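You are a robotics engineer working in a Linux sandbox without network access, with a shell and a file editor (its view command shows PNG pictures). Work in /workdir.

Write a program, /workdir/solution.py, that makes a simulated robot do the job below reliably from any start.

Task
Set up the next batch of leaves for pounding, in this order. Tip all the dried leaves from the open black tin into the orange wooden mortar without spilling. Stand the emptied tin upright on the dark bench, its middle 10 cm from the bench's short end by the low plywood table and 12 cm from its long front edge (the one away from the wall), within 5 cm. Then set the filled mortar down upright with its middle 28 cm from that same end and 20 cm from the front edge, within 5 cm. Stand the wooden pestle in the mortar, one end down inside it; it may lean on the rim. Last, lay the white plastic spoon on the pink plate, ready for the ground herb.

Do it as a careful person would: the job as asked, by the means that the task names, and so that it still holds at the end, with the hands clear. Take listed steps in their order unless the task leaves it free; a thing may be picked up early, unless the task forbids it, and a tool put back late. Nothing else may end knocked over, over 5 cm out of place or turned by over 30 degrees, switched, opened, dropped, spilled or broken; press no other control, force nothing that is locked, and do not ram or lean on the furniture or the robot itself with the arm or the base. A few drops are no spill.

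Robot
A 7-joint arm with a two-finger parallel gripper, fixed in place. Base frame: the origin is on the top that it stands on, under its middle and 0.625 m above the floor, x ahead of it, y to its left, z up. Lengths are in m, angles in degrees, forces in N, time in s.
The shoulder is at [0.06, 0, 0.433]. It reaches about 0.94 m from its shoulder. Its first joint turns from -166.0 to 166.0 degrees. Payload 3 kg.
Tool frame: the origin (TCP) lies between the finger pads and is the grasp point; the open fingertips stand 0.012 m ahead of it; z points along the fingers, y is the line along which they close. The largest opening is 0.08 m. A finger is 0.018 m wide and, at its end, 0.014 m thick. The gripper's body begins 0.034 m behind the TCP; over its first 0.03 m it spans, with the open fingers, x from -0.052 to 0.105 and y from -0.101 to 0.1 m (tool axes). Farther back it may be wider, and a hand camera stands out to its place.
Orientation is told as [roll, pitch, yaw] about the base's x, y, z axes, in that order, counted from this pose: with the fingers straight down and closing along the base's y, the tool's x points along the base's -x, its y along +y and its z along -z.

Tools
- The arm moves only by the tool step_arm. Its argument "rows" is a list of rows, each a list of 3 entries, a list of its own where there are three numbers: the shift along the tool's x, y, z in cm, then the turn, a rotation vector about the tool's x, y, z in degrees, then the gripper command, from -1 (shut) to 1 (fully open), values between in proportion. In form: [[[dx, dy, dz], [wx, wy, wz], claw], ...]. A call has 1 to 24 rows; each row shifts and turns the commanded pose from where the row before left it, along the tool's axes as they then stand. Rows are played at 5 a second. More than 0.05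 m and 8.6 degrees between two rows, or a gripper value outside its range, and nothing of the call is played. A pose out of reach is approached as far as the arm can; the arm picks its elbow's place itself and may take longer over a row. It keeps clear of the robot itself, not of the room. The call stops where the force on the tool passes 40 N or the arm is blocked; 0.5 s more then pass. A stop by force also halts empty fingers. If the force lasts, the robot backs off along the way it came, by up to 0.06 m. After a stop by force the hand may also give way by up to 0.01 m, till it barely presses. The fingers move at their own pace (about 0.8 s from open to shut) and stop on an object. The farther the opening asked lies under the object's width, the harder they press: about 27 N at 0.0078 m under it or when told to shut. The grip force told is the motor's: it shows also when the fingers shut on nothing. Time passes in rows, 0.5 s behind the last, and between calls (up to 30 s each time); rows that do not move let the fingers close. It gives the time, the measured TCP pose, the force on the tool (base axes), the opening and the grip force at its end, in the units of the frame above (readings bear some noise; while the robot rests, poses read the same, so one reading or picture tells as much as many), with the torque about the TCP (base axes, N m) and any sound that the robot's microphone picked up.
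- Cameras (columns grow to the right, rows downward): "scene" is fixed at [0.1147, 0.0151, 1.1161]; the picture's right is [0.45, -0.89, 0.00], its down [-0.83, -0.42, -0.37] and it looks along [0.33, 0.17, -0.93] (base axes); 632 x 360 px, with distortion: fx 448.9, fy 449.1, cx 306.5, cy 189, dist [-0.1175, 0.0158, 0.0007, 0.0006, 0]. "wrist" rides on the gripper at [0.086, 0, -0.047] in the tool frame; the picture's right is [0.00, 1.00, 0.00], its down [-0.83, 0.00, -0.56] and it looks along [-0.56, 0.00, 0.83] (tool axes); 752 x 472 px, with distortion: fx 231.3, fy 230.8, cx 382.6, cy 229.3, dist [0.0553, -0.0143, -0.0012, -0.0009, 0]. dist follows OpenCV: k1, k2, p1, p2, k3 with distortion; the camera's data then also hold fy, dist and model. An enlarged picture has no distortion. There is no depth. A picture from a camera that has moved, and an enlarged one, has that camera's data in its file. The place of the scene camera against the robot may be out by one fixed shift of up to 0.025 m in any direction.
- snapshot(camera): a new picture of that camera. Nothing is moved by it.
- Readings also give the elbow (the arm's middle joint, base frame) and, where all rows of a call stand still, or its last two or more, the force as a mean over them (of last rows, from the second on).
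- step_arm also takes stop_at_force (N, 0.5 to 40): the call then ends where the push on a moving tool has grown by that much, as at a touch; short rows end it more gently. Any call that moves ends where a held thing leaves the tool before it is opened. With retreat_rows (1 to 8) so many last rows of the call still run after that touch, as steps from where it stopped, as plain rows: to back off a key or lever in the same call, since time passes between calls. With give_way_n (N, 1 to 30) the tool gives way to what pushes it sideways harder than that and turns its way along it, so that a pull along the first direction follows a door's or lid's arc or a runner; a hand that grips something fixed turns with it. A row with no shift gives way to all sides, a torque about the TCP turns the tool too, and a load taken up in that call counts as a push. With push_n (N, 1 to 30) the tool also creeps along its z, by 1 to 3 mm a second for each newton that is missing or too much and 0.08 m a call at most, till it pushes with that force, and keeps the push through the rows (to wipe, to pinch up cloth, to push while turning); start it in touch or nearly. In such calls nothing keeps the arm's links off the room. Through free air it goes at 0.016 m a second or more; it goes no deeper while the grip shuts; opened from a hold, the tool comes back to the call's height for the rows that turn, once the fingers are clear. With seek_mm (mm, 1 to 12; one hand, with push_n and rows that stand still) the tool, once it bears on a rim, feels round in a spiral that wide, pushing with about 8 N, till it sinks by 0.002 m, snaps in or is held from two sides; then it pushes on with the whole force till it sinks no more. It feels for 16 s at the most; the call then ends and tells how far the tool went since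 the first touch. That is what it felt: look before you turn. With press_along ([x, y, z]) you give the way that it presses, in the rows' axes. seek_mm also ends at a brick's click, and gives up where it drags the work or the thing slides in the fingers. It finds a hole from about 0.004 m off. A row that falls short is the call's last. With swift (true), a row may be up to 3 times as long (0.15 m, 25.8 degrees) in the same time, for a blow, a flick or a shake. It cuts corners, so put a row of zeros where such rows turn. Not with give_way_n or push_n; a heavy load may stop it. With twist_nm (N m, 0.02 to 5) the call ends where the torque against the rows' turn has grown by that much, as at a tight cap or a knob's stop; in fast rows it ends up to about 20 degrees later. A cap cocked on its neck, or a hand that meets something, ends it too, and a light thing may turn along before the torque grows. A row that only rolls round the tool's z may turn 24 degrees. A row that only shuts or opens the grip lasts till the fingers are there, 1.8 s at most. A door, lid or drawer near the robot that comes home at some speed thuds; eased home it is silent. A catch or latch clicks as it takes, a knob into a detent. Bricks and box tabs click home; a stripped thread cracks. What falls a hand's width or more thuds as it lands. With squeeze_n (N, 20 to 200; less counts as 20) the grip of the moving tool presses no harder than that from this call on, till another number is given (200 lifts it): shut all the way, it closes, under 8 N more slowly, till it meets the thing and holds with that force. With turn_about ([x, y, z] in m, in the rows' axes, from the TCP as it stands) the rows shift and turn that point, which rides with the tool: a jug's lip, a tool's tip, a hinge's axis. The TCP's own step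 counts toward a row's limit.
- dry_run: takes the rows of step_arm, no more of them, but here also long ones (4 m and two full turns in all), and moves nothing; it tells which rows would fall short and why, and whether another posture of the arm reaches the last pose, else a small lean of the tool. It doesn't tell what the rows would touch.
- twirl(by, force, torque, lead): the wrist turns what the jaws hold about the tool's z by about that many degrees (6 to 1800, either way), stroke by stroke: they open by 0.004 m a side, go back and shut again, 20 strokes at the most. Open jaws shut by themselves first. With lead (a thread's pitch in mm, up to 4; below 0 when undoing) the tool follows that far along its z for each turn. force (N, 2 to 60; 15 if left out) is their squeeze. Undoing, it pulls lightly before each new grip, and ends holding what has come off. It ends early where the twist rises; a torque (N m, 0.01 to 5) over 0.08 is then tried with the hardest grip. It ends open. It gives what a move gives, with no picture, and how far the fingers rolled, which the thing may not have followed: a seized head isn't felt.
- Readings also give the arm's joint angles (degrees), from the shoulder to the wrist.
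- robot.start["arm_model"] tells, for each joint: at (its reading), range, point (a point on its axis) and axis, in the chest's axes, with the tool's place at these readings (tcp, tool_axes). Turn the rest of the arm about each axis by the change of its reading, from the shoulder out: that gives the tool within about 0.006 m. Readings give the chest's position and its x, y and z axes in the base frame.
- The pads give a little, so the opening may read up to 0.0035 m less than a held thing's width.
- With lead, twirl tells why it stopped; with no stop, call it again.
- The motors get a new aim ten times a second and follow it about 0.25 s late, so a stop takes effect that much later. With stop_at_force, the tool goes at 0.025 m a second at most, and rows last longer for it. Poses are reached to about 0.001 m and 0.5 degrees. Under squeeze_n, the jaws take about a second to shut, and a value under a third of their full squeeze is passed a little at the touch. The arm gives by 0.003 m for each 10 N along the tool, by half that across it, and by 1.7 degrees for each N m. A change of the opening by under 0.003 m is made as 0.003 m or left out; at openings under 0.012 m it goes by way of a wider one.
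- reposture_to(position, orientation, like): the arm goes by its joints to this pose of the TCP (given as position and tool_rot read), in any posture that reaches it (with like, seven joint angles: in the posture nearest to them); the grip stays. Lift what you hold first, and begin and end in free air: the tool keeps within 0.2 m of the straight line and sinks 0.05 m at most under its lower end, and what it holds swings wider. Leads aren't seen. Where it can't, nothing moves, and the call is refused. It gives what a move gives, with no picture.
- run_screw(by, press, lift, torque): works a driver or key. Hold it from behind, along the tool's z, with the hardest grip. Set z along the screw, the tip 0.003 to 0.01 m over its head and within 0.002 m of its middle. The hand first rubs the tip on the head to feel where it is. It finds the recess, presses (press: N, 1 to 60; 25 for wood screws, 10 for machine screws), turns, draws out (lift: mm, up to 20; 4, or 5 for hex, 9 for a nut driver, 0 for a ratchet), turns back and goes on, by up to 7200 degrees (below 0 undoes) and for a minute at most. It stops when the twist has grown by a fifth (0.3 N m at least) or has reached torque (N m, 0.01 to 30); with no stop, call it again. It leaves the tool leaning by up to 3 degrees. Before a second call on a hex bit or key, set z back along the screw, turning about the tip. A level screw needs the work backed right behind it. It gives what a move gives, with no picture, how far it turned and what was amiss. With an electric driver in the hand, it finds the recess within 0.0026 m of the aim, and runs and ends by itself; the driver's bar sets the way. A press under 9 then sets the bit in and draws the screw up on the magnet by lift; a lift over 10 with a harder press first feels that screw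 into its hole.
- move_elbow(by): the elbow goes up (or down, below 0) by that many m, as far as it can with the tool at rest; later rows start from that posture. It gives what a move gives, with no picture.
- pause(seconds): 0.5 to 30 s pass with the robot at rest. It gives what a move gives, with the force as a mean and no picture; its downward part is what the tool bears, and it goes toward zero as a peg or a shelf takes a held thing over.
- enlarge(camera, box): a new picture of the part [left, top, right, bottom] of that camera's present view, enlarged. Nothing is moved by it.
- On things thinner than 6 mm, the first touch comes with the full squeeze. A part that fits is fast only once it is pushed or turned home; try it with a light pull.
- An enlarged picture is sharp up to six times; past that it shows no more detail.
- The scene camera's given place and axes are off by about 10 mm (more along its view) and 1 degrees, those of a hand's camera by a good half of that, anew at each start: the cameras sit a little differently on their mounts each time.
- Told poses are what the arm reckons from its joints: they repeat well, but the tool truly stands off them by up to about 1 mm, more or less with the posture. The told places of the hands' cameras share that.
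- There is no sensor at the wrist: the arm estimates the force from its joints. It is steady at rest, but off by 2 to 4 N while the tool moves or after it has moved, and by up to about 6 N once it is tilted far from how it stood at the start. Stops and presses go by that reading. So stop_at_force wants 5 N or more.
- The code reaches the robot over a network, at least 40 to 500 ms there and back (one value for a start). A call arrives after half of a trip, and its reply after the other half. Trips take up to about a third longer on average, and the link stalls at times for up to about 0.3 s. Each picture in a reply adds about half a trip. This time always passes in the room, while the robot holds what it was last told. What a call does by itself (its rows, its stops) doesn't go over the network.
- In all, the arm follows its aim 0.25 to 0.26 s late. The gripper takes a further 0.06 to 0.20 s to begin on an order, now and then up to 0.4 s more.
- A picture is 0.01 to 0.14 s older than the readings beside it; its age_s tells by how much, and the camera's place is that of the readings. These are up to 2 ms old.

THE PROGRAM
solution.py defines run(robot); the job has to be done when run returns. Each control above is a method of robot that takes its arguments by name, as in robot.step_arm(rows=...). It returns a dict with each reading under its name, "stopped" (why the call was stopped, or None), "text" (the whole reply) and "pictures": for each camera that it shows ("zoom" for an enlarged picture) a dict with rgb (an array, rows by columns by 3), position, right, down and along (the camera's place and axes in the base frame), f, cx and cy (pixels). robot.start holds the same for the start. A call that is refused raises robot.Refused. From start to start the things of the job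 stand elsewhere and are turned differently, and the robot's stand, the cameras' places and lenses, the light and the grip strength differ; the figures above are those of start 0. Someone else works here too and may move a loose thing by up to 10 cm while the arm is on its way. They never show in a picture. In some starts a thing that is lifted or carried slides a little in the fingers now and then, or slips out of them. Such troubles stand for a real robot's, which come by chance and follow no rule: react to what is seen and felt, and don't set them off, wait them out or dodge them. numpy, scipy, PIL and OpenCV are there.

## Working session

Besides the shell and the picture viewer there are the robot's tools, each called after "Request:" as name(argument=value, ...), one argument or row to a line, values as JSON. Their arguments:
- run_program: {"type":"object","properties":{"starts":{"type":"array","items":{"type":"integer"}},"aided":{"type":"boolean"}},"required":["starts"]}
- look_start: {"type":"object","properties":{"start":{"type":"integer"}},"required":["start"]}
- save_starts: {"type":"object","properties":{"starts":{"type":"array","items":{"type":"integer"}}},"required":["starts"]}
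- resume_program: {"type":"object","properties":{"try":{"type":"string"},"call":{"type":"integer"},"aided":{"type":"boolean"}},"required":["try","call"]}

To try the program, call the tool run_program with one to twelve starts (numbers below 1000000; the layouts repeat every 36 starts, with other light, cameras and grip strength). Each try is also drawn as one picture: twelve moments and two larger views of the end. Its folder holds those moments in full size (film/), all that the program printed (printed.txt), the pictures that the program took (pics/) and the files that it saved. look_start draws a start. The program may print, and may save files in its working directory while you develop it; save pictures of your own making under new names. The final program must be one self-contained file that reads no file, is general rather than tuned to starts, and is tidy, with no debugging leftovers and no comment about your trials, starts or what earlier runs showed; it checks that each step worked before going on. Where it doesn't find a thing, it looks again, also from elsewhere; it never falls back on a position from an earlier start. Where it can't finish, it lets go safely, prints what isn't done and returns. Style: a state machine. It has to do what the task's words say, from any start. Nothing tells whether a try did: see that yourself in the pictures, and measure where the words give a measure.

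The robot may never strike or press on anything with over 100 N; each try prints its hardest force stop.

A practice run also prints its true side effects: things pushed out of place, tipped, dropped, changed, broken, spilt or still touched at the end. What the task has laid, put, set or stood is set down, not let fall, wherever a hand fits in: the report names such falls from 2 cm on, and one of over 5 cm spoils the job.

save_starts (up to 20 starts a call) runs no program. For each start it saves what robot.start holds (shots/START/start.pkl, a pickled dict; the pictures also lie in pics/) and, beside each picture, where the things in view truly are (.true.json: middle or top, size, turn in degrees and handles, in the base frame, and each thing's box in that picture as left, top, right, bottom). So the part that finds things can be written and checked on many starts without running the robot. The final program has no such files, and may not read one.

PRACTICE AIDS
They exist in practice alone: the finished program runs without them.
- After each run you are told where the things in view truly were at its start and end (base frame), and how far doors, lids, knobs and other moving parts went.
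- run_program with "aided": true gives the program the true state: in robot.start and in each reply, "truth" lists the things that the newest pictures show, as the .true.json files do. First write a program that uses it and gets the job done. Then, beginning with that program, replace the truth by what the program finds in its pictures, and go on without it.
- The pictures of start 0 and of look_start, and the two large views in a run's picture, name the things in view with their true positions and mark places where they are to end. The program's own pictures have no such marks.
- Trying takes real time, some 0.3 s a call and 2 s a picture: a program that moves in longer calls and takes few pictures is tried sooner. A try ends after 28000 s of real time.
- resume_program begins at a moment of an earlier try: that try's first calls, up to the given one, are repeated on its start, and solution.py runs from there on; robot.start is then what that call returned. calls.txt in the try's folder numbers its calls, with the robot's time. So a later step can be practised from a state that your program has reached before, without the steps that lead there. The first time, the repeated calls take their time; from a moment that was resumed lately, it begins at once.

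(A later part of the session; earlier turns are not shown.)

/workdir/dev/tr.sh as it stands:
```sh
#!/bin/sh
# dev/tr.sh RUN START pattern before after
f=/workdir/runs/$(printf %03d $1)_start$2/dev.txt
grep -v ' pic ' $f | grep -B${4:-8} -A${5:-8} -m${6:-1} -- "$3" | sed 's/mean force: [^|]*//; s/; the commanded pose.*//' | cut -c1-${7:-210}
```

Request:
run_program(
  starts=[40,51,19,67,75,41,43,52,53,55],
)

```text
start 40: the program ran to its end; ended at 274 s after 146 calls; force stops 0; side effects: none; picture: runs/019_start40/film.png
truly, at the start (base frame, m): dried leaf tin middle [0.538, 0.365, 0.181], turned -120.0 degrees; wooden mortar middle [0.376, 0.154, 0.181], turned 180.0 degrees; bench front strip top [0.88, 0.445, 0.124], turned 180.0 degrees; wooden pestle middle [0.577, 0.137, 0.141], turned -74.0 degrees; mortar top [0.376, 0.154, 0.151], turned 180.0 degrees; plastic spoon middle [0.374, 0.303, 0.126], turned -42.0 degrees; pink plate middle [0.55, -0.075, 0.136], turned 173.0 degrees; heat sealer middle [0.319, 0.052, 0.135], turned -66.0 degrees; sealer jaw middle [0.351, 0.043, 0.135], turned to 14.7 degrees (shut 15.0, open 0.0)
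truly, at the end (base frame, m): dried leaf tin middle [0.351, 0.453, 0.181], turned -110.0 degrees; wooden mortar middle [0.546, 0.373, 0.18], turned 150.0 degrees; bench front strip top [0.88, 0.445, 0.124], turned 180.0 degrees; wooden pestle middle [0.569, 0.348, 0.242], turned 138.0 degrees; plastic spoon middle [0.551, -0.063, 0.131], turned 146.0 degrees; pink plate middle [0.55, -0.075, 0.136], turned 173.0 degrees; lid middle [0.77, 0.21, 0.134], turned 180.0 degrees; sealed sachet middle [0.719, 0.035, 0.172], turned 176.0 degrees
truly, parts that move: sealer jaw turns from 15 (shut) to 0 (open) degrees: 14.7 at the start, 14.7 to 14.7 on the way, 14.7 at the end; scale power key slides from 0 (shut) to 1 (open) mm: -0 at the start, -0 to -0 on the way, -0 at the end; scale tare key slides from 0 (shut) to 1 (open) mm: -0 at the start, -0 to -0 on the way, -0 at the end; sealer power key slides from 0 (shut) to 2 (open) mm: -0 at the start, -0 to -0 on the way, -0 at the end
The job is done.

start 51: the program ran to its end; ended at 309 s after 163 calls; force stops 0; side effects: none; picture: runs/019_start51/film.png
truly, at the start (base frame, m): dried leaf tin middle [0.604, 0.462, 0.181], turned -160.0 degrees; wooden mortar middle [0.376, 0.154, 0.181], turned 180.0 degrees; bench front strip top [0.88, 0.445, 0.124], turned 180.0 degrees; wooden pestle middle [0.577, 0.137, 0.141], turned -74.0 degrees; mortar top [0.376, 0.154, 0.151], turned 180.0 degrees; plastic spoon middle [0.365, 0.322, 0.126], turned 29.0 degrees; pink plate middle [0.55, -0.075, 0.136], turned 173.0 degrees
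truly, at the end (base frame, m): dried leaf tin middle [0.36, 0.458, 0.181], turned -109.0 degrees; wooden mortar middle [0.535, 0.371, 0.18], turned 120.0 degrees; bench front strip top [0.88, 0.445, 0.124], turned 180.0 degrees; wooden pestle middle [0.561, 0.349, 0.242], turned 142.0 degrees; plastic spoon middle [0.55, -0.062, 0.131], turned -35.0 degrees; pink plate middle [0.551, -0.075, 0.136], turned 173.0 degrees; lid middle [0.77, 0.21, 0.134], turned 180.0 degrees; sealed sachet middle [0.715, 0.035, 0.171], turned 176.0 degrees; sealed sachet middle [0.719, 0.035, 0.172], turned 176.0 degrees
truly, parts that move: scale power key slides from 0 (shut) to 1 (open) mm: -0 at the start, -0 to -0 on the way, -0 at the end; scale tare key slides from 0 (shut) to 1 (open) mm: -0 at the start, -0 to -0 on the way, -0 at the end; sealer power key slides from 0 (shut) to 2 (open) mm: -0 at the start, -0 to -0 on the way, -0 at the end; sealer jaw turns from 15 (shut) to 0 (open) degrees: 14.7 at the start, 14.7 to 14.7 on the way, 14.7 at the end
take_pestle: the arm was stopped: stopped in row 5: the held thing left the tool; the commanded pose is now the measured one
The job is done.

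start 19: the program ran to its end; ended at 270 s after 149 calls; force stops 0; side effects: none; picture: runs/019_start19/film.png
truly, at the start (base frame, m): dried leaf tin middle [0.645, 0.472, 0.181], turned -6.0 degrees; wooden mortar middle [0.455, 0.17, 0.181], turned 88.0 degrees; bench front strip top [0.88, 0.445, 0.124], turned 180.0 degrees; wooden pestle middle [0.577, 0.137, 0.141], turned -74.0 degrees; mortar top [0.455, 0.17, 0.151], turned 88.0 degrees; plastic spoon middle [0.393, 0.302, 0.126], turned -38.0 degrees; pink plate middle [0.55, -0.075, 0.136], turned 173.0 degrees
truly, at the end (base frame, m): dried leaf tin middle [0.353, 0.453, 0.181], turned 70.0 degrees; wooden mortar middle [0.533, 0.374, 0.18], turned 56.0 degrees; bench front strip top [0.88, 0.445, 0.124], turned 180.0 degrees; wooden pestle middle [0.558, 0.352, 0.24], turned 147.0 degrees; plastic spoon middle [0.552, -0.065, 0.131], turned -35.0 degrees; pink plate middle [0.551, -0.075, 0.136], turned 173.0 degrees; scale power key middle [0.435, 0.058, 0.137], slid to -0.0 (shut 0.0, open 0.001); lid middle [0.77, 0.21, 0.134], turned 180.0 degrees; scale tare key middle [0.399, 0.053, 0.137], slid to -0.0 (shut 0.0, open 0.001); sealer power key middle [0.298, 0.082, 0.145], slid to -0.0 (shut 0.0, open 0.002)
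truly, parts that move: sealer jaw turns from 15 (shut) to 0 (open) degrees: 14.7 at the start, 14.7 to 14.7 on the way, 14.7 at the end; scale power key slides from 0 (shut) to 1 (open) mm: -0 at the start, -0 to -0 on the way, -0 at the end; scale tare key slides from 0 (shut) to 1 (open) mm: -0 at the start, -0 to -0 on the way, -0 at the end; sealer power key slides from 0 (shut) to 2 (open) mm: -0 at the start, -0 to -0 on the way, -0 at the end
The job is done.

start 67: the program ran to its end; ended at 310 s after 159 calls; force stops 0; side effects: none; picture: runs/019_start67/film.png
truly, at the start (base frame, m): dried leaf tin middle [0.608, 0.396, 0.181], turned 70.0 degrees; wooden mortar middle [0.376, 0.154, 0.181], turned 180.0 degrees; bench front strip top [0.88, 0.445, 0.124], turned 180.0 degrees; wooden pestle middle [0.577, 0.137, 0.141], turned -74.0 degrees; plastic spoon middle [0.384, 0.326, 0.126], turned 151.0 degrees; pink plate middle [0.55, -0.075, 0.136], turned 173.0 degrees; filter bag pack middle [0.396, -0.072, 0.129], turned 168.0 degrees; sealer jaw middle [0.351, 0.043, 0.135], turned to 14.7 degrees (shut 15.0, open 0.0); heat sealer middle [0.319, 0.052, 0.135], turned -66.0 degrees; pocket scale middle [0.42, 0.032, 0.132], turned -173.0 degrees
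truly, at the end (base frame, m): dried leaf tin middle [0.353, 0.463, 0.181], turned -180.0 degrees; wooden mortar middle [0.534, 0.374, 0.18], turned 147.0 degrees; bench front strip top [0.88, 0.445, 0.124], turned 180.0 degrees; wooden pestle middle [0.558, 0.354, 0.238], turned 143.0 degrees; plastic spoon middle [0.55, -0.061, 0.131], turned -35.0 degrees; pink plate middle [0.551, -0.075, 0.136], turned 173.0 degrees; lid middle [0.77, 0.21, 0.134], turned 180.0 degrees
truly, parts that move: sealer jaw turns from 15 (shut) to 0 (open) degrees: 14.7 at the start, 14.7 to 14.7 on the way, 14.7 at the end; scale power key slides from 0 (shut) to 1 (open) mm: -0 at the start, -0 to -0 on the way, -0 at the end; scale tare key slides from 0 (shut) to 1 (open) mm: -0 at the start, -0 to -0 on the way, -0 at the end; sealer power key slides from 0 (shut) to 2 (open) mm: -0 at the start, -0 to -0 on the way, -0 at the end
stand_tin: the tin has left the fingers
The job is done.

start 75: the program ran to its end; ended at 336 s after 145 calls; force stops 0; side effects: none; picture: runs/019_start75/film.png
truly, at the start (base frame, m): dried leaf tin middle [0.434, 0.452, 0.181], turned -160.0 degrees; wooden mortar middle [0.376, 0.154, 0.181], turned 180.0 degrees; bench front strip top [0.88, 0.445, 0.124], turned 180.0 degrees; wooden pestle middle [0.577, 0.137, 0.141], turned -74.0 degrees; mortar top [0.376, 0.154, 0.151], turned 180.0 degrees; plastic spoon middle [0.346, 0.323, 0.126], turned -63.0 degrees; pink plate middle [0.55, -0.075, 0.136], turned 173.0 degrees
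truly, at the end (base frame, m): dried leaf tin middle [0.352, 0.452, 0.181], turned -110.0 degrees; wooden mortar middle [0.536, 0.372, 0.18], turned 148.0 degrees; bench front strip top [0.88, 0.445, 0.124], turned 180.0 degrees; wooden pestle middle [0.565, 0.354, 0.242], turned 154.0 degrees; plastic spoon middle [0.552, -0.063, 0.131], turned 145.0 degrees; pink plate middle [0.55, -0.075, 0.136], turned 173.0 degrees; lid middle [0.77, 0.21, 0.134], turned 180.0 degrees; sealed sachet middle [0.715, 0.035, 0.171], turned 176.0 degrees; sealed sachet middle [0.719, 0.035, 0.172], turned 176.0 degrees
truly, parts that move: sealer jaw turns from 15 (shut) to 0 (open) degrees: 14.7 at the start, 14.7 to 14.7 on the way, 14.7 at the end; scale tare key slides from 0 (shut) to 1 (open) mm: -0 at the start, -0 to -0 on the way, -0 at the end; sealer power key slides from 0 (shut) to 2 (open) mm: -0 at the start, -0 to -0 on the way, -0 at the end; scale power key slides from 0 (shut) to 1 (open) mm: -0 at the start, -0 to -0 on the way, -0 at the end
The job is done.

start 41: the program ran to its end; ended at 278 s after 149 calls; force stops 0; side effects: none; picture: runs/019_start41/film.png
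truly, at the start (base frame, m): dried leaf tin middle [0.539, 0.431, 0.181], turned -79.0 degrees; wooden mortar middle [0.376, 0.154, 0.181], turned 180.0 degrees; bench front strip top [0.88, 0.445, 0.124], turned 180.0 degrees; wooden pestle middle [0.577, 0.137, 0.141], turned -74.0 degrees; mortar top [0.376, 0.154, 0.151], turned 180.0 degrees; plastic spoon middle [0.421, 0.475, 0.126], turned 89.0 degrees; pink plate middle [0.55, -0.075, 0.136], turned 173.0 degrees
truly, at the end (base frame, m): dried leaf tin middle [0.343, 0.448, 0.181], turned -40.0 degrees; wooden mortar middle [0.534, 0.373, 0.18], turned 146.0 degrees; bench front strip top [0.88, 0.445, 0.124], turned 180.0 degrees; wooden pestle middle [0.543, 0.342, 0.239], turned 112.0 degrees; plastic spoon middle [0.553, -0.062, 0.131], turned -5.0 degrees; pink plate middle [0.55, -0.075, 0.136], turned 173.0 degrees; lid middle [0.77, 0.21, 0.134], turned 180.0 degrees
truly, parts that move: sealer power key slides from 0 (shut) to 2 (open) mm: -0 at the start, -0 to -0 on the way, -0 at the end; sealer jaw turns from 15 (shut) to 0 (open) degrees: 14.7 at the start, 14.7 to 14.7 on the way, 14.7 at the end; scale power key slides from 0 (shut) to 1 (open) mm: -0 at the start, -0 to -0 on the way, -0 at the end; scale tare key slides from 0 (shut) to 1 (open) mm: -0 at the start, -0 to -0 on the way, -0 at the end
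The job is done.

start 43: the program ran to its end; ended at 280 s after 148 calls; force stops 0; side effects: none; picture: runs/019_start43/film.png
truly, at the start (base frame, m): dried leaf tin middle [0.64, 0.436, 0.181], turned -116.0 degrees; wooden mortar middle [0.376, 0.154, 0.181], turned 180.0 degrees; bench front strip top [0.88, 0.445, 0.124], turned 180.0 degrees; wooden pestle middle [0.577, 0.137, 0.141], turned -74.0 degrees; mortar top [0.376, 0.154, 0.151], turned 180.0 degrees; plastic spoon middle [0.437, 0.343, 0.126], turned -92.0 degrees; pink plate middle [0.55, -0.075, 0.136], turned 173.0 degrees
truly, at the end (base frame, m): dried leaf tin middle [0.351, 0.453, 0.181], turned 20.0 degrees; wooden mortar middle [0.544, 0.379, 0.18], turned 148.0 degrees; bench front strip top [0.88, 0.445, 0.124], turned 180.0 degrees; wooden pestle middle [0.574, 0.362, 0.244], turned 156.0 degrees; mortar top [0.544, 0.379, 0.15], turned 148.0 degrees; plastic spoon middle [0.551, -0.063, 0.131], turned -4.0 degrees; pink plate middle [0.55, -0.075, 0.136], turned 173.0 degrees; lid middle [0.77, 0.21, 0.134], turned 180.0 degrees
truly, parts that move: sealer jaw turns from 15 (shut) to 0 (open) degrees: 14.7 at the start, 14.7 to 14.7 on the way, 14.7 at the end; scale power key slides from 0 (shut) to 1 (open) mm: -0 at the start, -0 to -0 on the way, -0 at the end; scale tare key slides from 0 (shut) to 1 (open) mm: -0 at the start, -0 to -0 on the way, -0 at the end; sealer power key slides from 0 (shut) to 2 (open) mm: -0 at the start, -0 to -0 on the way, -0 at the end
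The job is done.

start 52: the program ran to its end; ended at 308 s after 147 calls; force stops 0; side effects: none; picture: runs/019_start52/film.png
truly, at the start (base frame, m): dried leaf tin middle [0.441, 0.447, 0.181], turned 157.0 degrees; wooden mortar middle [0.376, 0.154, 0.181], turned 180.0 degrees; bench front strip top [0.88, 0.445, 0.124], turned 180.0 degrees; wooden pestle middle [0.577, 0.137, 0.141], turned -74.0 degrees; plastic spoon middle [0.357, 0.288, 0.126], turned -143.0 degrees; pink plate middle [0.55, -0.075, 0.136], turned 173.0 degrees
truly, at the end (base frame, m): dried leaf tin middle [0.351, 0.453, 0.181], turned 160.0 degrees; wooden mortar middle [0.534, 0.374, 0.18], turned 143.0 degrees; wooden pestle middle [0.56, 0.354, 0.239], turned 149.0 degrees; plastic spoon middle [0.551, -0.063, 0.131], turned -7.0 degrees; pink plate middle [0.55, -0.075, 0.136], turned 173.0 degrees; lid middle [0.77, 0.21, 0.134], turned 180.0 degrees
truly, parts that move: sealer jaw turns from 15 (shut) to 0 (open) degrees: 14.7 at the start, 14.7 to 14.7 on the way, 14.7 at the end; scale power key slides from 0 (shut) to 1 (open) mm: -0 at the start, -0 to -0 on the way, -0 at the end; scale tare key slides from 0 (shut) to 1 (open) mm: -0 at the start, -0 to -0 on the way, -0 at the end; sealer power key slides from 0 (shut) to 2 (open) mm: -0 at the start, -0 to -0 on the way, -0 at the end
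The job is done.

start 53: the program ran to its end; ended at 277 s after 148 calls; force stops 0; side effects: none; picture: runs/019_start53/film.png
truly, at the start (base frame, m): dried leaf tin middle [0.644, 0.495, 0.181], turned -168.0 degrees; wooden mortar middle [0.376, 0.154, 0.181], turned 180.0 degrees; bench front strip top [0.88, 0.445, 0.124], turned 180.0 degrees; wooden pestle middle [0.577, 0.137, 0.141], turned -74.0 degrees; mortar top [0.376, 0.154, 0.151], turned 180.0 degrees; plastic spoon middle [0.391, 0.28, 0.126], turned 180.0 degrees; pink plate middle [0.55, -0.075, 0.136], turned 173.0 degrees; sealer jaw middle [0.351, 0.043, 0.135], turned to 14.7 degrees (shut 15.0, open 0.0); heat sealer middle [0.319, 0.052, 0.135], turned -66.0 degrees; pocket scale middle [0.42, 0.032, 0.132], turned -173.0 degrees
truly, at the end (base frame, m): dried leaf tin middle [0.352, 0.453, 0.181], turned -110.0 degrees; wooden mortar middle [0.534, 0.374, 0.18], turned 146.0 degrees; bench front strip top [0.88, 0.445, 0.124], turned 180.0 degrees; wooden pestle middle [0.56, 0.356, 0.238], turned 151.0 degrees; plastic spoon middle [0.548, -0.062, 0.131], turned -37.0 degrees; pink plate middle [0.551, -0.075, 0.136], turned 173.0 degrees; lid middle [0.77, 0.21, 0.134], turned 180.0 degrees
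truly, parts that move: sealer jaw turns from 15 (shut) to 0 (open) degrees: 14.7 at the start, 14.7 to 14.7 on the way, 14.7 at the end; scale tare key slides from 0 (shut) to 1 (open) mm: -0 at the start, -0 to -0 on the way, -0 at the end; sealer power key slides from 0 (shut) to 2 (open) mm: -0 at the start, -0 to -0 on the way, -0 at the end; scale power key slides from 0 (shut) to 1 (open) mm: -0 at the start, -0 to -0 on the way, -0 at the end
The job is done.

start 55: the program ran to its end; ended at 316 s after 171 calls; force stops 0; side effects: none; picture: runs/019_start55/film.png
truly, at the start (base frame, m): dried leaf tin middle [0.645, 0.472, 0.181], turned -6.0 degrees; wooden mortar middle [0.455, 0.17, 0.181], turned 88.0 degrees; bench front strip top [0.88, 0.445, 0.124], turned 180.0 degrees; wooden pestle middle [0.577, 0.137, 0.141], turned -74.0 degrees; mortar top [0.455, 0.17, 0.151], turned 88.0 degrees; plastic spoon middle [0.393, 0.302, 0.126], turned -38.0 degrees; pink plate middle [0.55, -0.075, 0.136], turned 173.0 degrees
truly, at the end (base frame, m): dried leaf tin middle [0.351, 0.454, 0.181], turned 71.0 degrees; wooden mortar middle [0.533, 0.375, 0.18], turned 59.0 degrees; bench front strip top [0.88, 0.445, 0.124], turned 180.0 degrees; wooden pestle middle [0.557, 0.354, 0.238], turned 141.0 degrees; plastic spoon middle [0.55, -0.062, 0.131], turned -35.0 degrees; pink plate middle [0.551, -0.075, 0.136], turned 173.0 degrees; scale power key middle [0.435, 0.058, 0.137], slid to -0.0 (shut 0.0, open 0.001); lid middle [0.77, 0.21, 0.134], turned 180.0 degrees; scale tare key middle [0.399, 0.053, 0.137], slid to -0.0 (shut 0.0, open 0.001); sealer power key middle [0.298, 0.082, 0.145], slid to -0.0 (shut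 0.0, open 0.002)
truly, parts that move: sealer jaw turns from 15 (shut) to 0 (open) degrees: 14.7 at the start, 14.7 to 14.7 on the way, 14.7 at the end; scale power key slides from 0 (shut) to 1 (open) mm: -0 at the start, -0 to -0 on the way, -0 at the end; scale tare key slides from 0 (shut) to 1 (open) mm: -0 at the start, -0 to -0 on the way, -0 at the end; sealer power key slides from 0 (shut) to 2 (open) mm: -0 at the start, -0 to -0 on the way, -0 at the end
take_tin: the arm was stopped: stopped in row 5: the held thing left the tool; the commanded pose is now the measured one
The job is done.
```

```bash
cd /workdir; dev/tr.sh 19 67 'has left the fingers' 14 22 | grep -v '> play'; dev/tr.sh 19 55 'take_tin: the arm' 3 0
```

```text
  > follow_tin d[-0.2  0.   0.6] a3
   #51 pour.tilt step24 t106 p[0.3721, 0.174, 0.3082] F[5.6, 0.0, -0.4] gap 0.0733/45 q[56, 20, 4, 137, -56, 107, -44] 
   #52 pour.tilt step4 t108 p[0.365, 0.1781, 0.305] F[5.3, -1.3, 0.0] gap 0.0733/45 q[58, 24, 4, 135, -56, 112, -38] 
   #53 pour paus t110 p[0.3651, 0.178, 0.305] F[5.3, -1.3, 0.3] gap 0.0733/45 q[58, 24, 4, 135, -56, 112, -38] 
   #54 pour.tilt step23 t115 p[0.4535, 0.1259, 0.3526] F[3.5, 1.7, 0.5] gap 0.0733/46 q[25, 21, -9, 107, 3, 112, -180] 
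  > follow_tin d[-1.3  0.   0.9] a0
   #56 stand_tin.carry step15 t120 p[0.3716, 0.4644, 0.3508] F[1.8, -0.2, -0.6] gap 0.0733/45 q[41, 33, 2, 89, 36, 105, -143] 
  > follow_tin d[ 0.9  0.  -0. ] a2
   #58 stand_tin.set_down.touch_down step6 t124 p[0.3735, 0.4632, 0.2594] F[2.3, 1.2, 3.3] gap 0.0678/0 q[42, 40, 1, 91, 34, 96, -148] 
   #59 stand_tin.set_down.touch_down step17 t124 p[0.3735, 0.4631, 0.2593] F[2.1, 1.3, 3.0] gap 0.0102/0 q[42, 40, 1, 91, 34, 96, -148] stopped in row 1: the held thing left the tool
   #60 stand_tin.set_down.touch_down step17 t126 p[0.3735, 0.4635, 0.2399] F[0.8, 0.5, 4.0] gap 0.0000/33 q[42, 42, 1, 90, 34, 95, -149] stopped in row 8: the force on the tool changed by as much as was asked
   #61 stand_tin.set_down.touch_down step12 t128 p[0.3733, 0.4636, 0.2399] F[1.1, 0.6, 2.9] gap 0.0000/33 q[42, 42, 1, 90, 34, 95, -149] stopped in row 3: the force on the tool changed by as much as was asked
  > touch_down 28.5 mm
stand_tin: the tin has left the fingers
   #62 recover.set_gap step2 t129 p[0.3734, 0.4636, 0.2399] F[1.3, 0.7, 2.4] gap 0.0000/33 q[42, 42, 1, 90, 34, 95, -149] 
   #63 recover.back_off step11 t132 p[0.4237, 0.4629, 0.4131] F[3.5, -0.8, -1.2] gap 0.0000/33 q[38, 37, 2, 73, 34, 115, -139] 
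   #64 take_tin.locate.look_from.reposture repo t134 p[0.4081, 0.345, 0.4084] F[1.5, -0.1, 0.1] gap 0.0000/33 q[36, 9, 4, 108, 10, 92, -91] 
   #65 take_tin.locate.look_from.reposture repo t136 p[0.3745, 0.2192, 0.3908] F[2.5, 0.9, -0.1] gap 0.0000/33 q[35, -18, 7, 143, -14, 69, -42] 
   #66 take_tin.locate.look_from step2 t137 p[0.3747, 0.2193, 0.3916] F[1.7, -0.1, -0.7] gap 0.0000/33 q[35, -18, 6, 143, -14, 69, -43] 
  > search MORTAR_RIM (0.3744 0.1549 0.125 y-6) s0.81
  > search SPOON (0.3818 0.3271 0.125 y150) s0.90
  > choose_spots {'tin': [0.351, 0.464, 0.125], 'mortar': [0.531, 0.374, 0.125]}True
   #68 take_tin.locate.look_from.reposture repo t140 p[0.3508, 0.528, 0.3907] F[1.1, -1.3, 1.4] gap 0.0000/33 q[60, 23, 5, 91, -10, 85, -23] 
   #69 take_tin.locate.look_from step2 t142 p[0.3516, 0.528, 0.3909] F[0.8, -1.4, 1.5] gap 0.0000/32 q[60, 23, 5, 91, -10, 85, -23] 
  > search TIN_RIM (0.3519 0.4633 0.125 y0) s0.84
  > leafy_points 0
   #71 check_tin.locate.look_from.reposture repo t143 p[0.3516, 0.528, 0.3909] F[1.0, -1.5, 1.4] gap 0.0000/33 q[60, 23, 5, 91, -10, 85, -23] 
   #72 check_tin.locate.look_from step2 t144 p[0.3516, 0.528, 0.3909] F[0.9, -1.4, 1.8] gap 0.0000/33 q[60, 23, 5, 91, -10, 85, -23] 
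  > search TIN_RIM (0.3519 0.4633 0.125 y0) s0.84
  > leafy_points 0
   #74 check_leaves.locate.look_from.reposture repo t147 p[0.3743, 0.2193, 0.3905] F[3.5, -0.6, 0.0] gap 0.0000/33 q[35, -18, 6, 143, -14, 69, -43] 
   #75 check_leaves.locate.look_from step2 t148 p[0.374, 0.2197, 0.3917] F[2.1, -1.0, -0.3] gap 0.0000/32 q[35, -18, 6, 143, -14, 69, -42] 
  > search MORTAR_RIM (0.3744 0.1547 0.125 y2) s0.81
  > leafy_points 339
   #77 take_mortar.locate.look_from.reposture repo t150 p[0.3743, 0.2198, 0.391] F[1.8, -0.6, 0.2] gap 0.0000/33 q[35, -18, 6, 143, -14, 69, -43] 
   #41 take_tin.pick_up step14 t76 p[0.6419, 0.4541, 0.2092] F[2.7, 1.5, 0.5] gap 0.0800/0 q[28, 44, 5, 95, 93, 41, -132] 
   #42 take_tin.pick_up.set_gap step2 t78 p[0.6424, 0.4543, 0.2093] F[2.2, 1.6, 0.7] gap 0.0735/45 q[28, 44, 5, 95, 93, 41, -132] 
   #44 take_tin.pick_up step9 t79 p[0.642, 0.4532, 0.2867] F[2.3, 2.2, -1.3] gap 0.0306/0 q[28, 36, 5, 99, 89, 42, -125] stopped in row 5: the held thing left the tool
take_tin: the arm was stopped: stopped in row 5: the held thing left the tool
```

```bash
cd /workdir; wc -l src/*.py; cat dev/build.sh; cat dev/ed.py
```

```text
   44 src/00_head.py
  109 src/10_geom.py
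  151 src/20_kin.py
  166 src/30_arm.py
  105 src/40_view.py
  228 src/50_find.py
  126 src/55_scout.py
  210 src/60_moves.py
  415 src/70_job.py
 1554 total
#!/bin/sh
# dev/build.sh [final | extra dev files]
cd /workdir
if [ "$1" = final ]; then cat src/*.py > solution.py; else cat src/*.py dev/spy.py "$@" > solution.py; fi
python -c "import ast;ast.parse(open('/workdir/solution.py').read())"; wc -l solution.py
def sub(f,a,b):
    f='/workdir/src/'+f; s=open(f).read(); assert s.count(a)==1,(f,a,s.count(a)); open(f,'w').write(s.replace(a,b))
def cut(f,a,z,b):
    """replace from a up to (not including) z"""
    f='/workdir/src/'+f; s=open(f).read(); assert s.count(a)==1,(f,a,s.count(a)); i=s.index(a); k=s.index(z,i+1); open(f,'w').write(s[:i]+b+s[k:])
```

```bash
cd /workdir; cat src/00_head.py src/10_geom.py src/20_kin.py src/30_arm.py
```

```text
"""Set up a batch of leaves for pounding.

The program calibrates the hand camera from a survey of the bench, finds each thing by its outline,
plans every move on a model of the arm, and runs the job as a state machine (class Job).
"""
from collections import Counter, namedtuple
from functools import partial
from itertools import combinations, product

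import cv2
import numpy as np
from scipy.optimize import least_squares
from scipy.spatial.transform import Rotation

# The bench's frame lies on its top, at the corner of the short end and the front edge;
# x runs along the bench and y out of its front.
GOALS = {"tin": np.array([0.10, -0.12, 0.0]), "mortar": np.array([0.28, -0.20, 0.0])}
GOAL_TOLERANCE = 0.05

# Sizes of the things (m). A thing's frame lies under its middle; the spoon's x points to its bowl.
# The pestle's frame lies in its middle, with x from its thick end to its thin end.
TIN_HALF, TIN_CORNER, TIN_REACH, TIN_HEIGHT = 0.037, 0.012, 0.047, 0.113
MORTAR_RADIUS, MORTAR_MOUTH, MORTAR_HEIGHT, MORTAR_FLOOR = 0.061, 0.049, 0.111, 0.026
PESTLE_HALF, PESTLE_RADIUS = 0.097, 0.0165
PLATE_RADIUS, PLATE_FLAT, PLATE_HEIGHT, PLATE_FLOOR = 0.113, 0.085, 0.022, 0.005
CLOTH = 0.001

# The robot's own mount.
TRUNK = np.array([0.06, 0.0, 0.0])
POLE = np.array([-0.13, 0.17, 0.0])

# What the arm keeps out of, as blocks in the bench's frame (least x, greatest y, greatest z):
# the bench, the wall, the small things along the wall, the boxes beyond them.
BLOCKS = [(0.0, 0.0, 0.0), (-9.0, -0.78, 9.0), (0.0, -0.47, 0.026), (0.445, -0.48, 0.11)]


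class Trouble(Exception):
    """A step did not go as it should."""


class NoRoute(Trouble):
    """The arm has no free way to do what a step needs."""


# ---------------------------------------------------------------- geometry

ORIGIN = np.zeros(3)
AHEAD, LEFT, UP = np.eye(3)
FINGERS_DOWN = np.diag([-1.0, 1.0, -1.0])


def heading(degrees):
    """The level unit vector at this angle from the base's x."""
    return np.array([np.cos(np.radians(degrees)), np.sin(np.radians(degrees)), 0.0])


def bearing(vector):
    return np.degrees(np.arctan2(vector[1], vector[0]))


def wrap(degrees):
    return (degrees + 180) % 360 - 180


def unit(vectors):
    return vectors / np.linalg.norm(vectors, axis=-1, keepdims=True)


def frame(position=ORIGIN, axes=np.eye(3)):
    pose = np.eye(4)
    pose[:3, :3], pose[:3, 3] = axes, position
    return pose


def turn(axis, degrees):
    return Rotation.from_rotvec(np.radians(degrees) * axis).as_matrix()


def upright(position, yaw=0.0):
    return frame(position, turn(UP, yaw))


def is_upright(pose):
    return pose[2, 2] > 0.9


def tool_pose(position, yaw=0.0, lean=0.0):
    """Fingers down, the camera on the side away from yaw; lean swings the fingers toward yaw."""
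    return frame(position, turn(UP, yaw) @ turn(LEFT, -lean) @ FINGERS_DOWN)


def shifted(pose, shift):
    return frame(pose[:3, 3] + shift, pose[:3, :3])


def raised(pose, height):
    return shifted(pose, height * UP)


def backed(pose, distance):
    return pose @ frame([0, 0, -distance])


def turned(pose, axis, degrees, about):
    """The pose turned about an axis through a point."""
    spin = turn(axis, degrees)
    return frame(about + spin @ (pose[:3, 3] - about), spin @ pose[:3, :3])


def placed(poses, points):
    """Points that are given in a frame (or in each of several), in the base's."""
    if poses.ndim == 2:
        return np.asarray(points) @ poses[:3, :3].T + poses[:3, 3]
    return points @ poses[:, :3, :3].transpose(0, 2, 1) + poses[:, None, :3, 3]


def placed_balls(pose, balls):
    return np.c_[placed(pose, balls[:, :3]), balls[:, 3]]


def row_of_balls(first, last, count, radius):
    return [[*point, radius] for point in np.linspace(first, last, count)]


def distance(first, last):
    return np.linalg.norm(last[:3, 3] - first[:3, 3])


def angle(first, last):
    return np.degrees(np.arccos(np.clip((np.trace(first[:3, :3].T @ last[:3, :3]) - 1) / 2, -1, 1)))


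def blend(first, last, share):
    spin = Rotation.from_matrix(first[:3, :3].T @ last[:3, :3]).as_rotvec()
    return frame(first[:3, 3] + share * (last[:3, 3] - first[:3, 3]),
                 first[:3, :3] @ Rotation.from_rotvec(share * spin).as_matrix())


def between(first, last, steps):
    """Poses along the straight way from first (left out) to last."""
    return [blend(first, last, k / steps) for k in range(1, steps + 1)]


def swings(first, last, steps=12):
    """The ways from one tool pose to another, turning left or right about the vertical."""
    short = wrap(bearing(last[:3, 1]) - bearing(first[:3, 1]))
    for yaw in (short - 360, short, short + 360):
        if abs(yaw) < 265:
            unturned = frame(last[:3, 3], turn(UP, -yaw) @ last[:3, :3])
            yield [turned(pose, UP, yaw * (k + 1) / steps, pose[:3, 3])
                   for k, pose in enumerate(between(first, unturned, steps))]


# ---------------------------------------------------------------- the arm's model and the room

def finger_balls(gap):
    return np.array([ball for side in (-1, 1) for ball in row_of_balls(
        [0, side * (gap / 2 + 0.007), 0.004], [0, side * (gap / 2 + 0.03), -0.04], 6, 0.014)])


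# Balls (x, y, z, radius in the tool frame) that cover the hand: body, flange, camera, the box opposite.
HAND = np.array(row_of_balls([0, -0.085, -0.05], [0, 0.085, -0.05], 9, 0.021)
                + row_of_balls([0, -0.08, -0.082], [0, 0.08, -0.082], 7, 0.027)
                + row_of_balls([0, 0, -0.145], [0, 0, -0.25], 3, 0.052)
                + [[0.045, 0.05, -0.13, 0.03], [0.091, 0, -0.055, 0.019], [0.06, 0, -0.07, 0.012]]
                + row_of_balls([-0.04, 0, -0.052], [-0.04, 0, -0.068], 2, 0.019))
FINGERS = finger_balls(0.045)[::2]
LINK_RADII = np.array([0.07, 0.07, 0.07, 0.07, 0.08, 0.085, 0.06, 0.06])
CAMERA = np.array([0.086, 0, -0.047])

# Balls that cover the things, in their own frames.
BODIES = {
    "tin": np.array([ball for x, y in product((-0.017, 0.017), repeat=2)
                     for ball in row_of_balls([x, y, 0.015], [x, y, 0.098], 6, 0.022)]),
    "mortar": np.array([[*(0.045 * heading(way) + 0.016 * UP), 0.016] for way in range(0, 360, 30)]),
    "pestle": np.array(row_of_balls([-0.085, 0, 0], [0.085, 0, 0], 11, 0.019)),
    "spoon": np.array(row_of_balls([-0.063, 0, 0], [0.018, 0, 0], 8, 0.006)
                      + row_of_balls([0.03, 0, 0], [0.052, 0, 0], 3, 0.016)),
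}


class Kinematics:
    """The arm's joints, worked out for many postures at once."""

    def __init__(self, start):
        model = start["arm_model"]
        chest = frame(start["chest position"], np.transpose(start["chest axes"]))
        self.at = np.radians(model["at"])
        self.low, self.high = np.radians(model["range"]).T
        self.points = placed(chest, model["point"])
        self.axes = unit(np.array(model["axis"]) @ chest[:3, :3].T)
        self.tool = chest @ frame(model["tcp"], np.transpose(model["tool_axes"]))

    def forward(self, joints):
        """Tool poses, and a point on and the direction of each joint's axis."""
        link = np.tile(np.eye(4), (len(joints), 1, 1))
        step = link.copy()
        points, axes = [], []
        for k, (point, axis) in enumerate(zip(self.points, self.axes)):
            points.append(link[:, :3, :3] @ point + link[:, :3, 3])
            axes.append(link[:, :3, :3] @ axis)
            cross = np.cross(np.eye(3), axis)
            change = (joints[:, k] - self.at[k])[:, None, None]
            step[:, :3, :3] = np.eye(3) + np.sin(change) * cross + (1 - np.cos(change)) * (cross @ cross)
            step[:, :3, 3] = point - step[:, :3, :3] @ point
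            link = link @ step
        return link @ self.tool, np.stack(points, 1), np.stack(axes, 1)

    def solve(self, joints, goals, rounds):
        """The postures that reach the goals with the least motion, and how far they miss."""
        for _ in range(rounds):
            tools, points, axes = self.forward(joints)
            spin = Rotation.from_matrix(goals[:, :3, :3] @ tools[:, :3, :3].transpose(0, 2, 1)).as_rotvec()
            error = np.concatenate([goals[:, :3, 3] - tools[:, :3, 3], spin], 1)
            rates = np.concatenate([np.cross(axes, tools[:, None, :3, 3] - points), axes], 2)
            damped = rates.transpose(0, 2, 1) @ rates + 1e-4 * np.eye(6)
            step = (rates @ np.linalg.solve(damped, error[..., None]))[..., 0]
            step /= np.maximum(1.0, np.abs(step).max(1, keepdims=True) / 0.4)
            joints = np.clip(joints + step, self.low, self.high)
        return joints, np.abs(error).max(1)

    def postures(self, pose):
        """Postures for this pose, with the elbow swung to either side by degrees."""
        toward, yaw = bearing(pose[:3, 3] - TRUNK), bearing(pose[:3, 2] - pose[:3, 0])
        roll = wrap(toward - yaw + 45) - 45
        seeds = np.radians([[toward + side, -10, -side, 130, 0, 60, roll] for side in range(-90, 91, 18)])
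        joints, miss = self.solve(np.clip(seeds, self.low, self.high), np.tile(pose, (len(seeds), 1, 1)), 25)
        return joints[miss < 1e-3]

    def body(self, joints):
        """The middles of the balls that cover the links (LINK_RADII), and the tool poses."""
        tools, points, axes = self.forward(joints)
        shoulder, upper, elbow, wrist = (points[:, k] for k in (1, 2, 3, 4))
        links = [(shoulder + upper) / 2, upper, elbow + 0.045 * axes[:, 3], elbow - 0.045 * axes[:, 3],
                 0.65 * elbow + 0.35 * wrist, 0.35 * elbow + 0.65 * wrist,
                 wrist + 0.045 * axes[:, 5], wrist - 0.045 * axes[:, 5]]
        return np.stack(links, 1), tools


def outside(*excess):
    """The signed distance to a solid, given how far a point is past each of its faces."""
    excess = np.stack(np.broadcast_arrays(*excess))
    return np.sqrt(np.sum(np.maximum(excess, 0) ** 2, 0)) + np.minimum(excess.max(0), 0)


def own_axes(points, pose):
    return np.moveaxis((points - pose[:3, 3]) @ pose[:3, :3], -1, 0)


def from_post(points, foot, radius, height):
    x, y, z = np.moveaxis(points - foot, -1, 0)
    return outside(np.hypot(x, y) - radius, z - height)


def from_tin(points, tin):
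    x, y, z = own_axes(points, tin)
    across = outside(np.abs(x) - TIN_HALF + TIN_CORNER, np.abs(y) - TIN_HALF + TIN_CORNER) - TIN_CORNER
    return outside(across, z - TIN_HEIGHT, -z)


def from_mortar(points, mortar):
    return from_post(points, mortar[:3, 3], MORTAR_RADIUS, MORTAR_HEIGHT)


def from_pestle(points, pestle):
    """A pestle that leans is given more room than one that lies."""
    x, y, z = own_axes(points, pestle)
    return outside(np.abs(x) - PESTLE_HALF, np.hypot(y, z) - PESTLE_RADIUS) - 0.003 - 0.012 * abs(pestle[2, 0])


class Room:
    """Where the bench and the things are known to be, and how much room they leave the arm."""
    SOLIDS = {"tin": from_tin, "mortar": from_mortar, "pestle": from_pestle}

    def __init__(self, bench=None, places=()):
        self.bench, self.places = bench, dict(places)

    def without(self, *names):
        return Room(self.bench, {name: place for name, place in self.places.items() if name not in names})

    def from_things(self, points):
        gaps = [self.SOLIDS[name](points, place) for name, place in self.places.items() if name in self.SOLIDS]
        return np.min([np.ones(points.shape[:-1]), *gaps], 0)

    def from_furniture(self, points):
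        gaps = [from_post(points, POLE, 0.035, 3.0)]
        if self.bench is not None:
            x, y, z = own_axes(points, self.bench)
            gaps += [outside(first - x, y - front, z - top) for first, front, top in BLOCKS]
        return np.min(gaps, 0)

    def hand_gap(self, tools):
        hand = placed(tools, HAND[:, :3])
        gaps = np.min([self.from_things(hand), self.from_furniture(hand), from_post(hand, TRUNK, 0.12, 0.5)], 0)
        finger_gaps = self.from_things(placed(tools, FINGERS[:, :3])) - FINGERS[:, 3]
        return np.minimum((gaps - HAND[:, 3]).min(1), finger_gaps.min(1) + 0.005)

    def clearance(self, links, tools):
        """The least gap of each posture; the hand may come three times as near as the links."""
        gaps = np.minimum(self.from_things(links), self.from_furniture(links))
        gaps[:, -2:] = np.minimum(gaps[:, -2:], from_post(links[:, -2:], TRUNK, 0.1, 0.5))
        return np.minimum((gaps - LINK_RADII).min(1), 3 * self.hand_gap(tools))


# ---------------------------------------------------------------- moving the arm

class Arm:
    """The robot's controls, in terms of tool poses."""

    def __init__(self, robot):
        self.robot = robot
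        self.claw = 1.0
        self.read(robot.start)

    def read(self, reply):
        axes = Rotation.from_euler("xyz", reply["tool_rot"], degrees=True).as_matrix() @ FINGERS_DOWN
        self.pose = frame(reply["position"], axes)
        self.joints = np.radians(reply["joint angles"])
        self.gap = reply["finger_gap"]
        self.stopped = reply["stopped"]

    def row(self, first, last):
        step = np.linalg.inv(first) @ last
        spin = Rotation.from_matrix(step[:3, :3]).as_rotvec(degrees=True)
        return [(100 * step[:3, 3]).tolist(), spin.tolist(), self.claw]

    def follow(self, path, stride=0.03, twist=7.0, **options):
        """Go through the poses, by at most stride (m) and twist (degrees) a row. False if it was stopped."""
        path = [self.pose, *path]
        spans = [max(distance(a, b) / stride, angle(a, b) / twist, 1e-6) for a, b in zip(path, path[1:])]
        times = np.cumsum([0, *spans])
        count = int(np.ceil(times[-1]))
        poses = [path[0]]
        for moment in (np.arange(count) + 0.5) * times[-1] / count:
            k = np.searchsorted(times, moment) - 1
            poses.append(blend(path[k], path[k + 1], (moment - times[k]) / (times[k + 1] - times[k])))
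        rows = [self.row(a, b) for a, b in zip(poses, [*poses[1:], path[-1]])]
        for first in range(0, len(rows), 24):
            self.read(self.robot.step_arm(rows=rows[first:first + 24], **options))
            if self.stopped:
                return False
        return True

    def go(self, path, **options):
        """Follow a path that should be free, and see that its end is reached."""
        if not self.follow(path, **options):
            raise Trouble(f"the arm was stopped: {self.stopped}")
        if distance(self.pose, path[-1]) > 0.01 or angle(self.pose, path[-1]) > 4:
            raise Trouble("the arm fell short of a pose")

    def touch_down(self, pose, force, above):
        """Go straight down to about this pose, till the force tells of a touch; how far over it that was.
        A touch that comes early is tried again."""
        self.go([raised(pose, above)], stride=0.02)
        height = np.inf
        while not self.follow([raised(pose, -0.015)], stride=min(above / 8, 0.004), stop_at_force=force):
            height, earlier = self.pose[2, 3] - pose[2, 3], height
            if height < min(above / 3, 0.005) or height > earlier - 0.002:
                break
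        return self.pose[2, 3] - pose[2, 3]

    def reposture(self, pose, joints):
        angles = Rotation.from_matrix(pose[:3, :3] @ FINGERS_DOWN).as_euler("xyz", degrees=True)
        self.read(self.robot.reposture_to(position=pose[:3, 3].tolist(), orientation=angles.tolist(),
                                          like=np.degrees(joints).tolist()))
        if self.stopped:
            raise Trouble(f"the arm was stopped: {self.stopped}")

    def set_gap(self, gap):
        self.claw = float(np.clip(gap / 0.04 - 1, -1, 1))
        self.read(self.robot.step_arm(rows=[[[0, 0, 0], [0, 0, 0], self.claw]] * 2))


# Legs of tool poses by name, how much the route is second best, and what was chosen with it.
Route = namedtuple("Route", "legs handicap choice", defaults=(0.0, None))
Plan = namedtuple("Plan", "route joints mark")


def drivable(plan):
    if plan.mark <= 0:
        raise NoRoute("there is no free route for the arm")
    return plan.route


class Pilot:
    """Plays routes through on the arm's model, chooses among them, and takes the arm to where they begin."""

    def __init__(self, arm, kinematics, room):
        self.arm, self.kinematics, self.room = arm, kinematics, room
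        self.chance = np.random.default_rng(0)
        self.variety = 0.0

    def play(self, joints, paths, rooms):
        """Marks (1 is comfortable, under 0 is not to be driven) and efforts of paths, each from its posture."""
        kin = self.kinematics
        marks, efforts = np.ones(len(joints)), np.zeros(len(joints))
        joints = joints.copy()
        for k, room in enumerate(rooms):
            live = np.flatnonzero(marks > 0)
            if not len(live):
                break
            moved, miss = kin.solve(joints[live], paths[live, k], 4)
            stride = np.degrees(np.abs(moved - joints[live]).max(1))
            margin = np.degrees(np.minimum(moved - kin.low, kin.high - moved).min(1))
            marks[live] = np.min([marks[live], (margin - 1) / 14, room.clearance(*kin.body(moved)) / 0.05,
                                  (40 - stride) / 15, np.where(miss < 0.004, 1.0, -1.0)], 0)
            efforts[live] += stride / 5000 + np.abs(moved[:, 2]) / (4 * len(rooms))
            joints[live] = moved
        return marks, efforts

    def choose(self, routes, room, from_here=False):
        """The best route, its first posture and its mark. In a leg that tips, the hand may be at the mortar."""
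        paths = np.array([[pose for leg in route.legs.values() for pose in leg] for route in routes])
        postures, starts, numbers = {}, [], []
        for number, path in enumerate(paths):
            key = path[0].tobytes()
            if key not in postures:
                postures[key] = [self.arm.joints] if from_here else self.kinematics.postures(path[0])
            starts += list(postures[key])
            numbers += [number] * len(postures[key])
        if not starts:
            return Plan(None, None, -1.0)
        rooms = [room.without("mortar") if name == "tip" else room
                 for name, leg in routes[0].legs.items() for _ in leg]
        marks, efforts = self.play(np.array(starts), paths[numbers], rooms)
        handicaps = np.array([route.handicap for route in routes]) + self.variety * self.chance.random(len(routes))
        best = np.argmax(marks - efforts - handicaps[numbers] - (marks < 0.2) - 9 * (marks <= 0))
        return Plan(routes[numbers[best]], starts[best], marks[best])

    def onward(self, routes, room):
        """The best of the routes that go on from the arm's present posture."""
        return drivable(self.choose(routes, room, from_here=True))

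    def begin(self, plan):
        """Go to the first pose and posture of a plan; its route."""
        route = drivable(plan)
        self.travel(next(iter(route.legs.values()))[0], plan.joints)
        return route

    def travel(self, pose, joints):
        """Go by the joints to a pose and posture, as high over the things as it takes."""
        arm, kin = self.arm, self.kinematics
        ways = []
        for rise, drop in product((0, 0.08, 0.16, 0.24), repeat=2):
            ends = np.array([raised(arm.pose, rise), raised(pose, drop)])
            (first, last), miss = kin.solve(np.array([arm.joints, joints]), ends, 12)
            gaps = self.room.clearance(*kin.body(np.linspace(first, last, 25)))
            if miss.max() < 0.002 and gaps.min() >= min(gaps[0], gaps[-1], 0.012) - 0.002:
                ways.append((min(gaps.min(), 0.045) - 0.01 * (rise + drop), rise, first, last))
        if not ways:
            raise NoRoute("there is no free way to where the route begins")
        _, rise, first, last = max(ways, key=lambda way: way[0])
        if rise:
            arm.go([raised(arm.pose, rise)])
        pieces = 1 + int(np.degrees(np.abs(last - first)[:6].max()) / 60)
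        for posture in np.linspace(first, last, pieces + 1)[1:]:
            arm.reposture(kin.forward(posture[None])[0][0], posture)
        arm.go([pose])

    def back_off(self):
        """Draw the hand back along the fingers and up, as far as there is a free route."""
        routes = []
        for back, rise in product((0.06, 0.03, 0.0), (0.14, 0.08, 0.03, 0.0)):
            clear = backed(self.arm.pose, back)
            routes.append(Route({"leave": [clear, *between(clear, raised(clear, rise), 3)]}, -2 * back - rise))
        plan = self.choose(routes, Room(), from_here=True)
        if plan.mark > 0:
            self.arm.go(plan.route.legs["leave"], stride=0.02)
```

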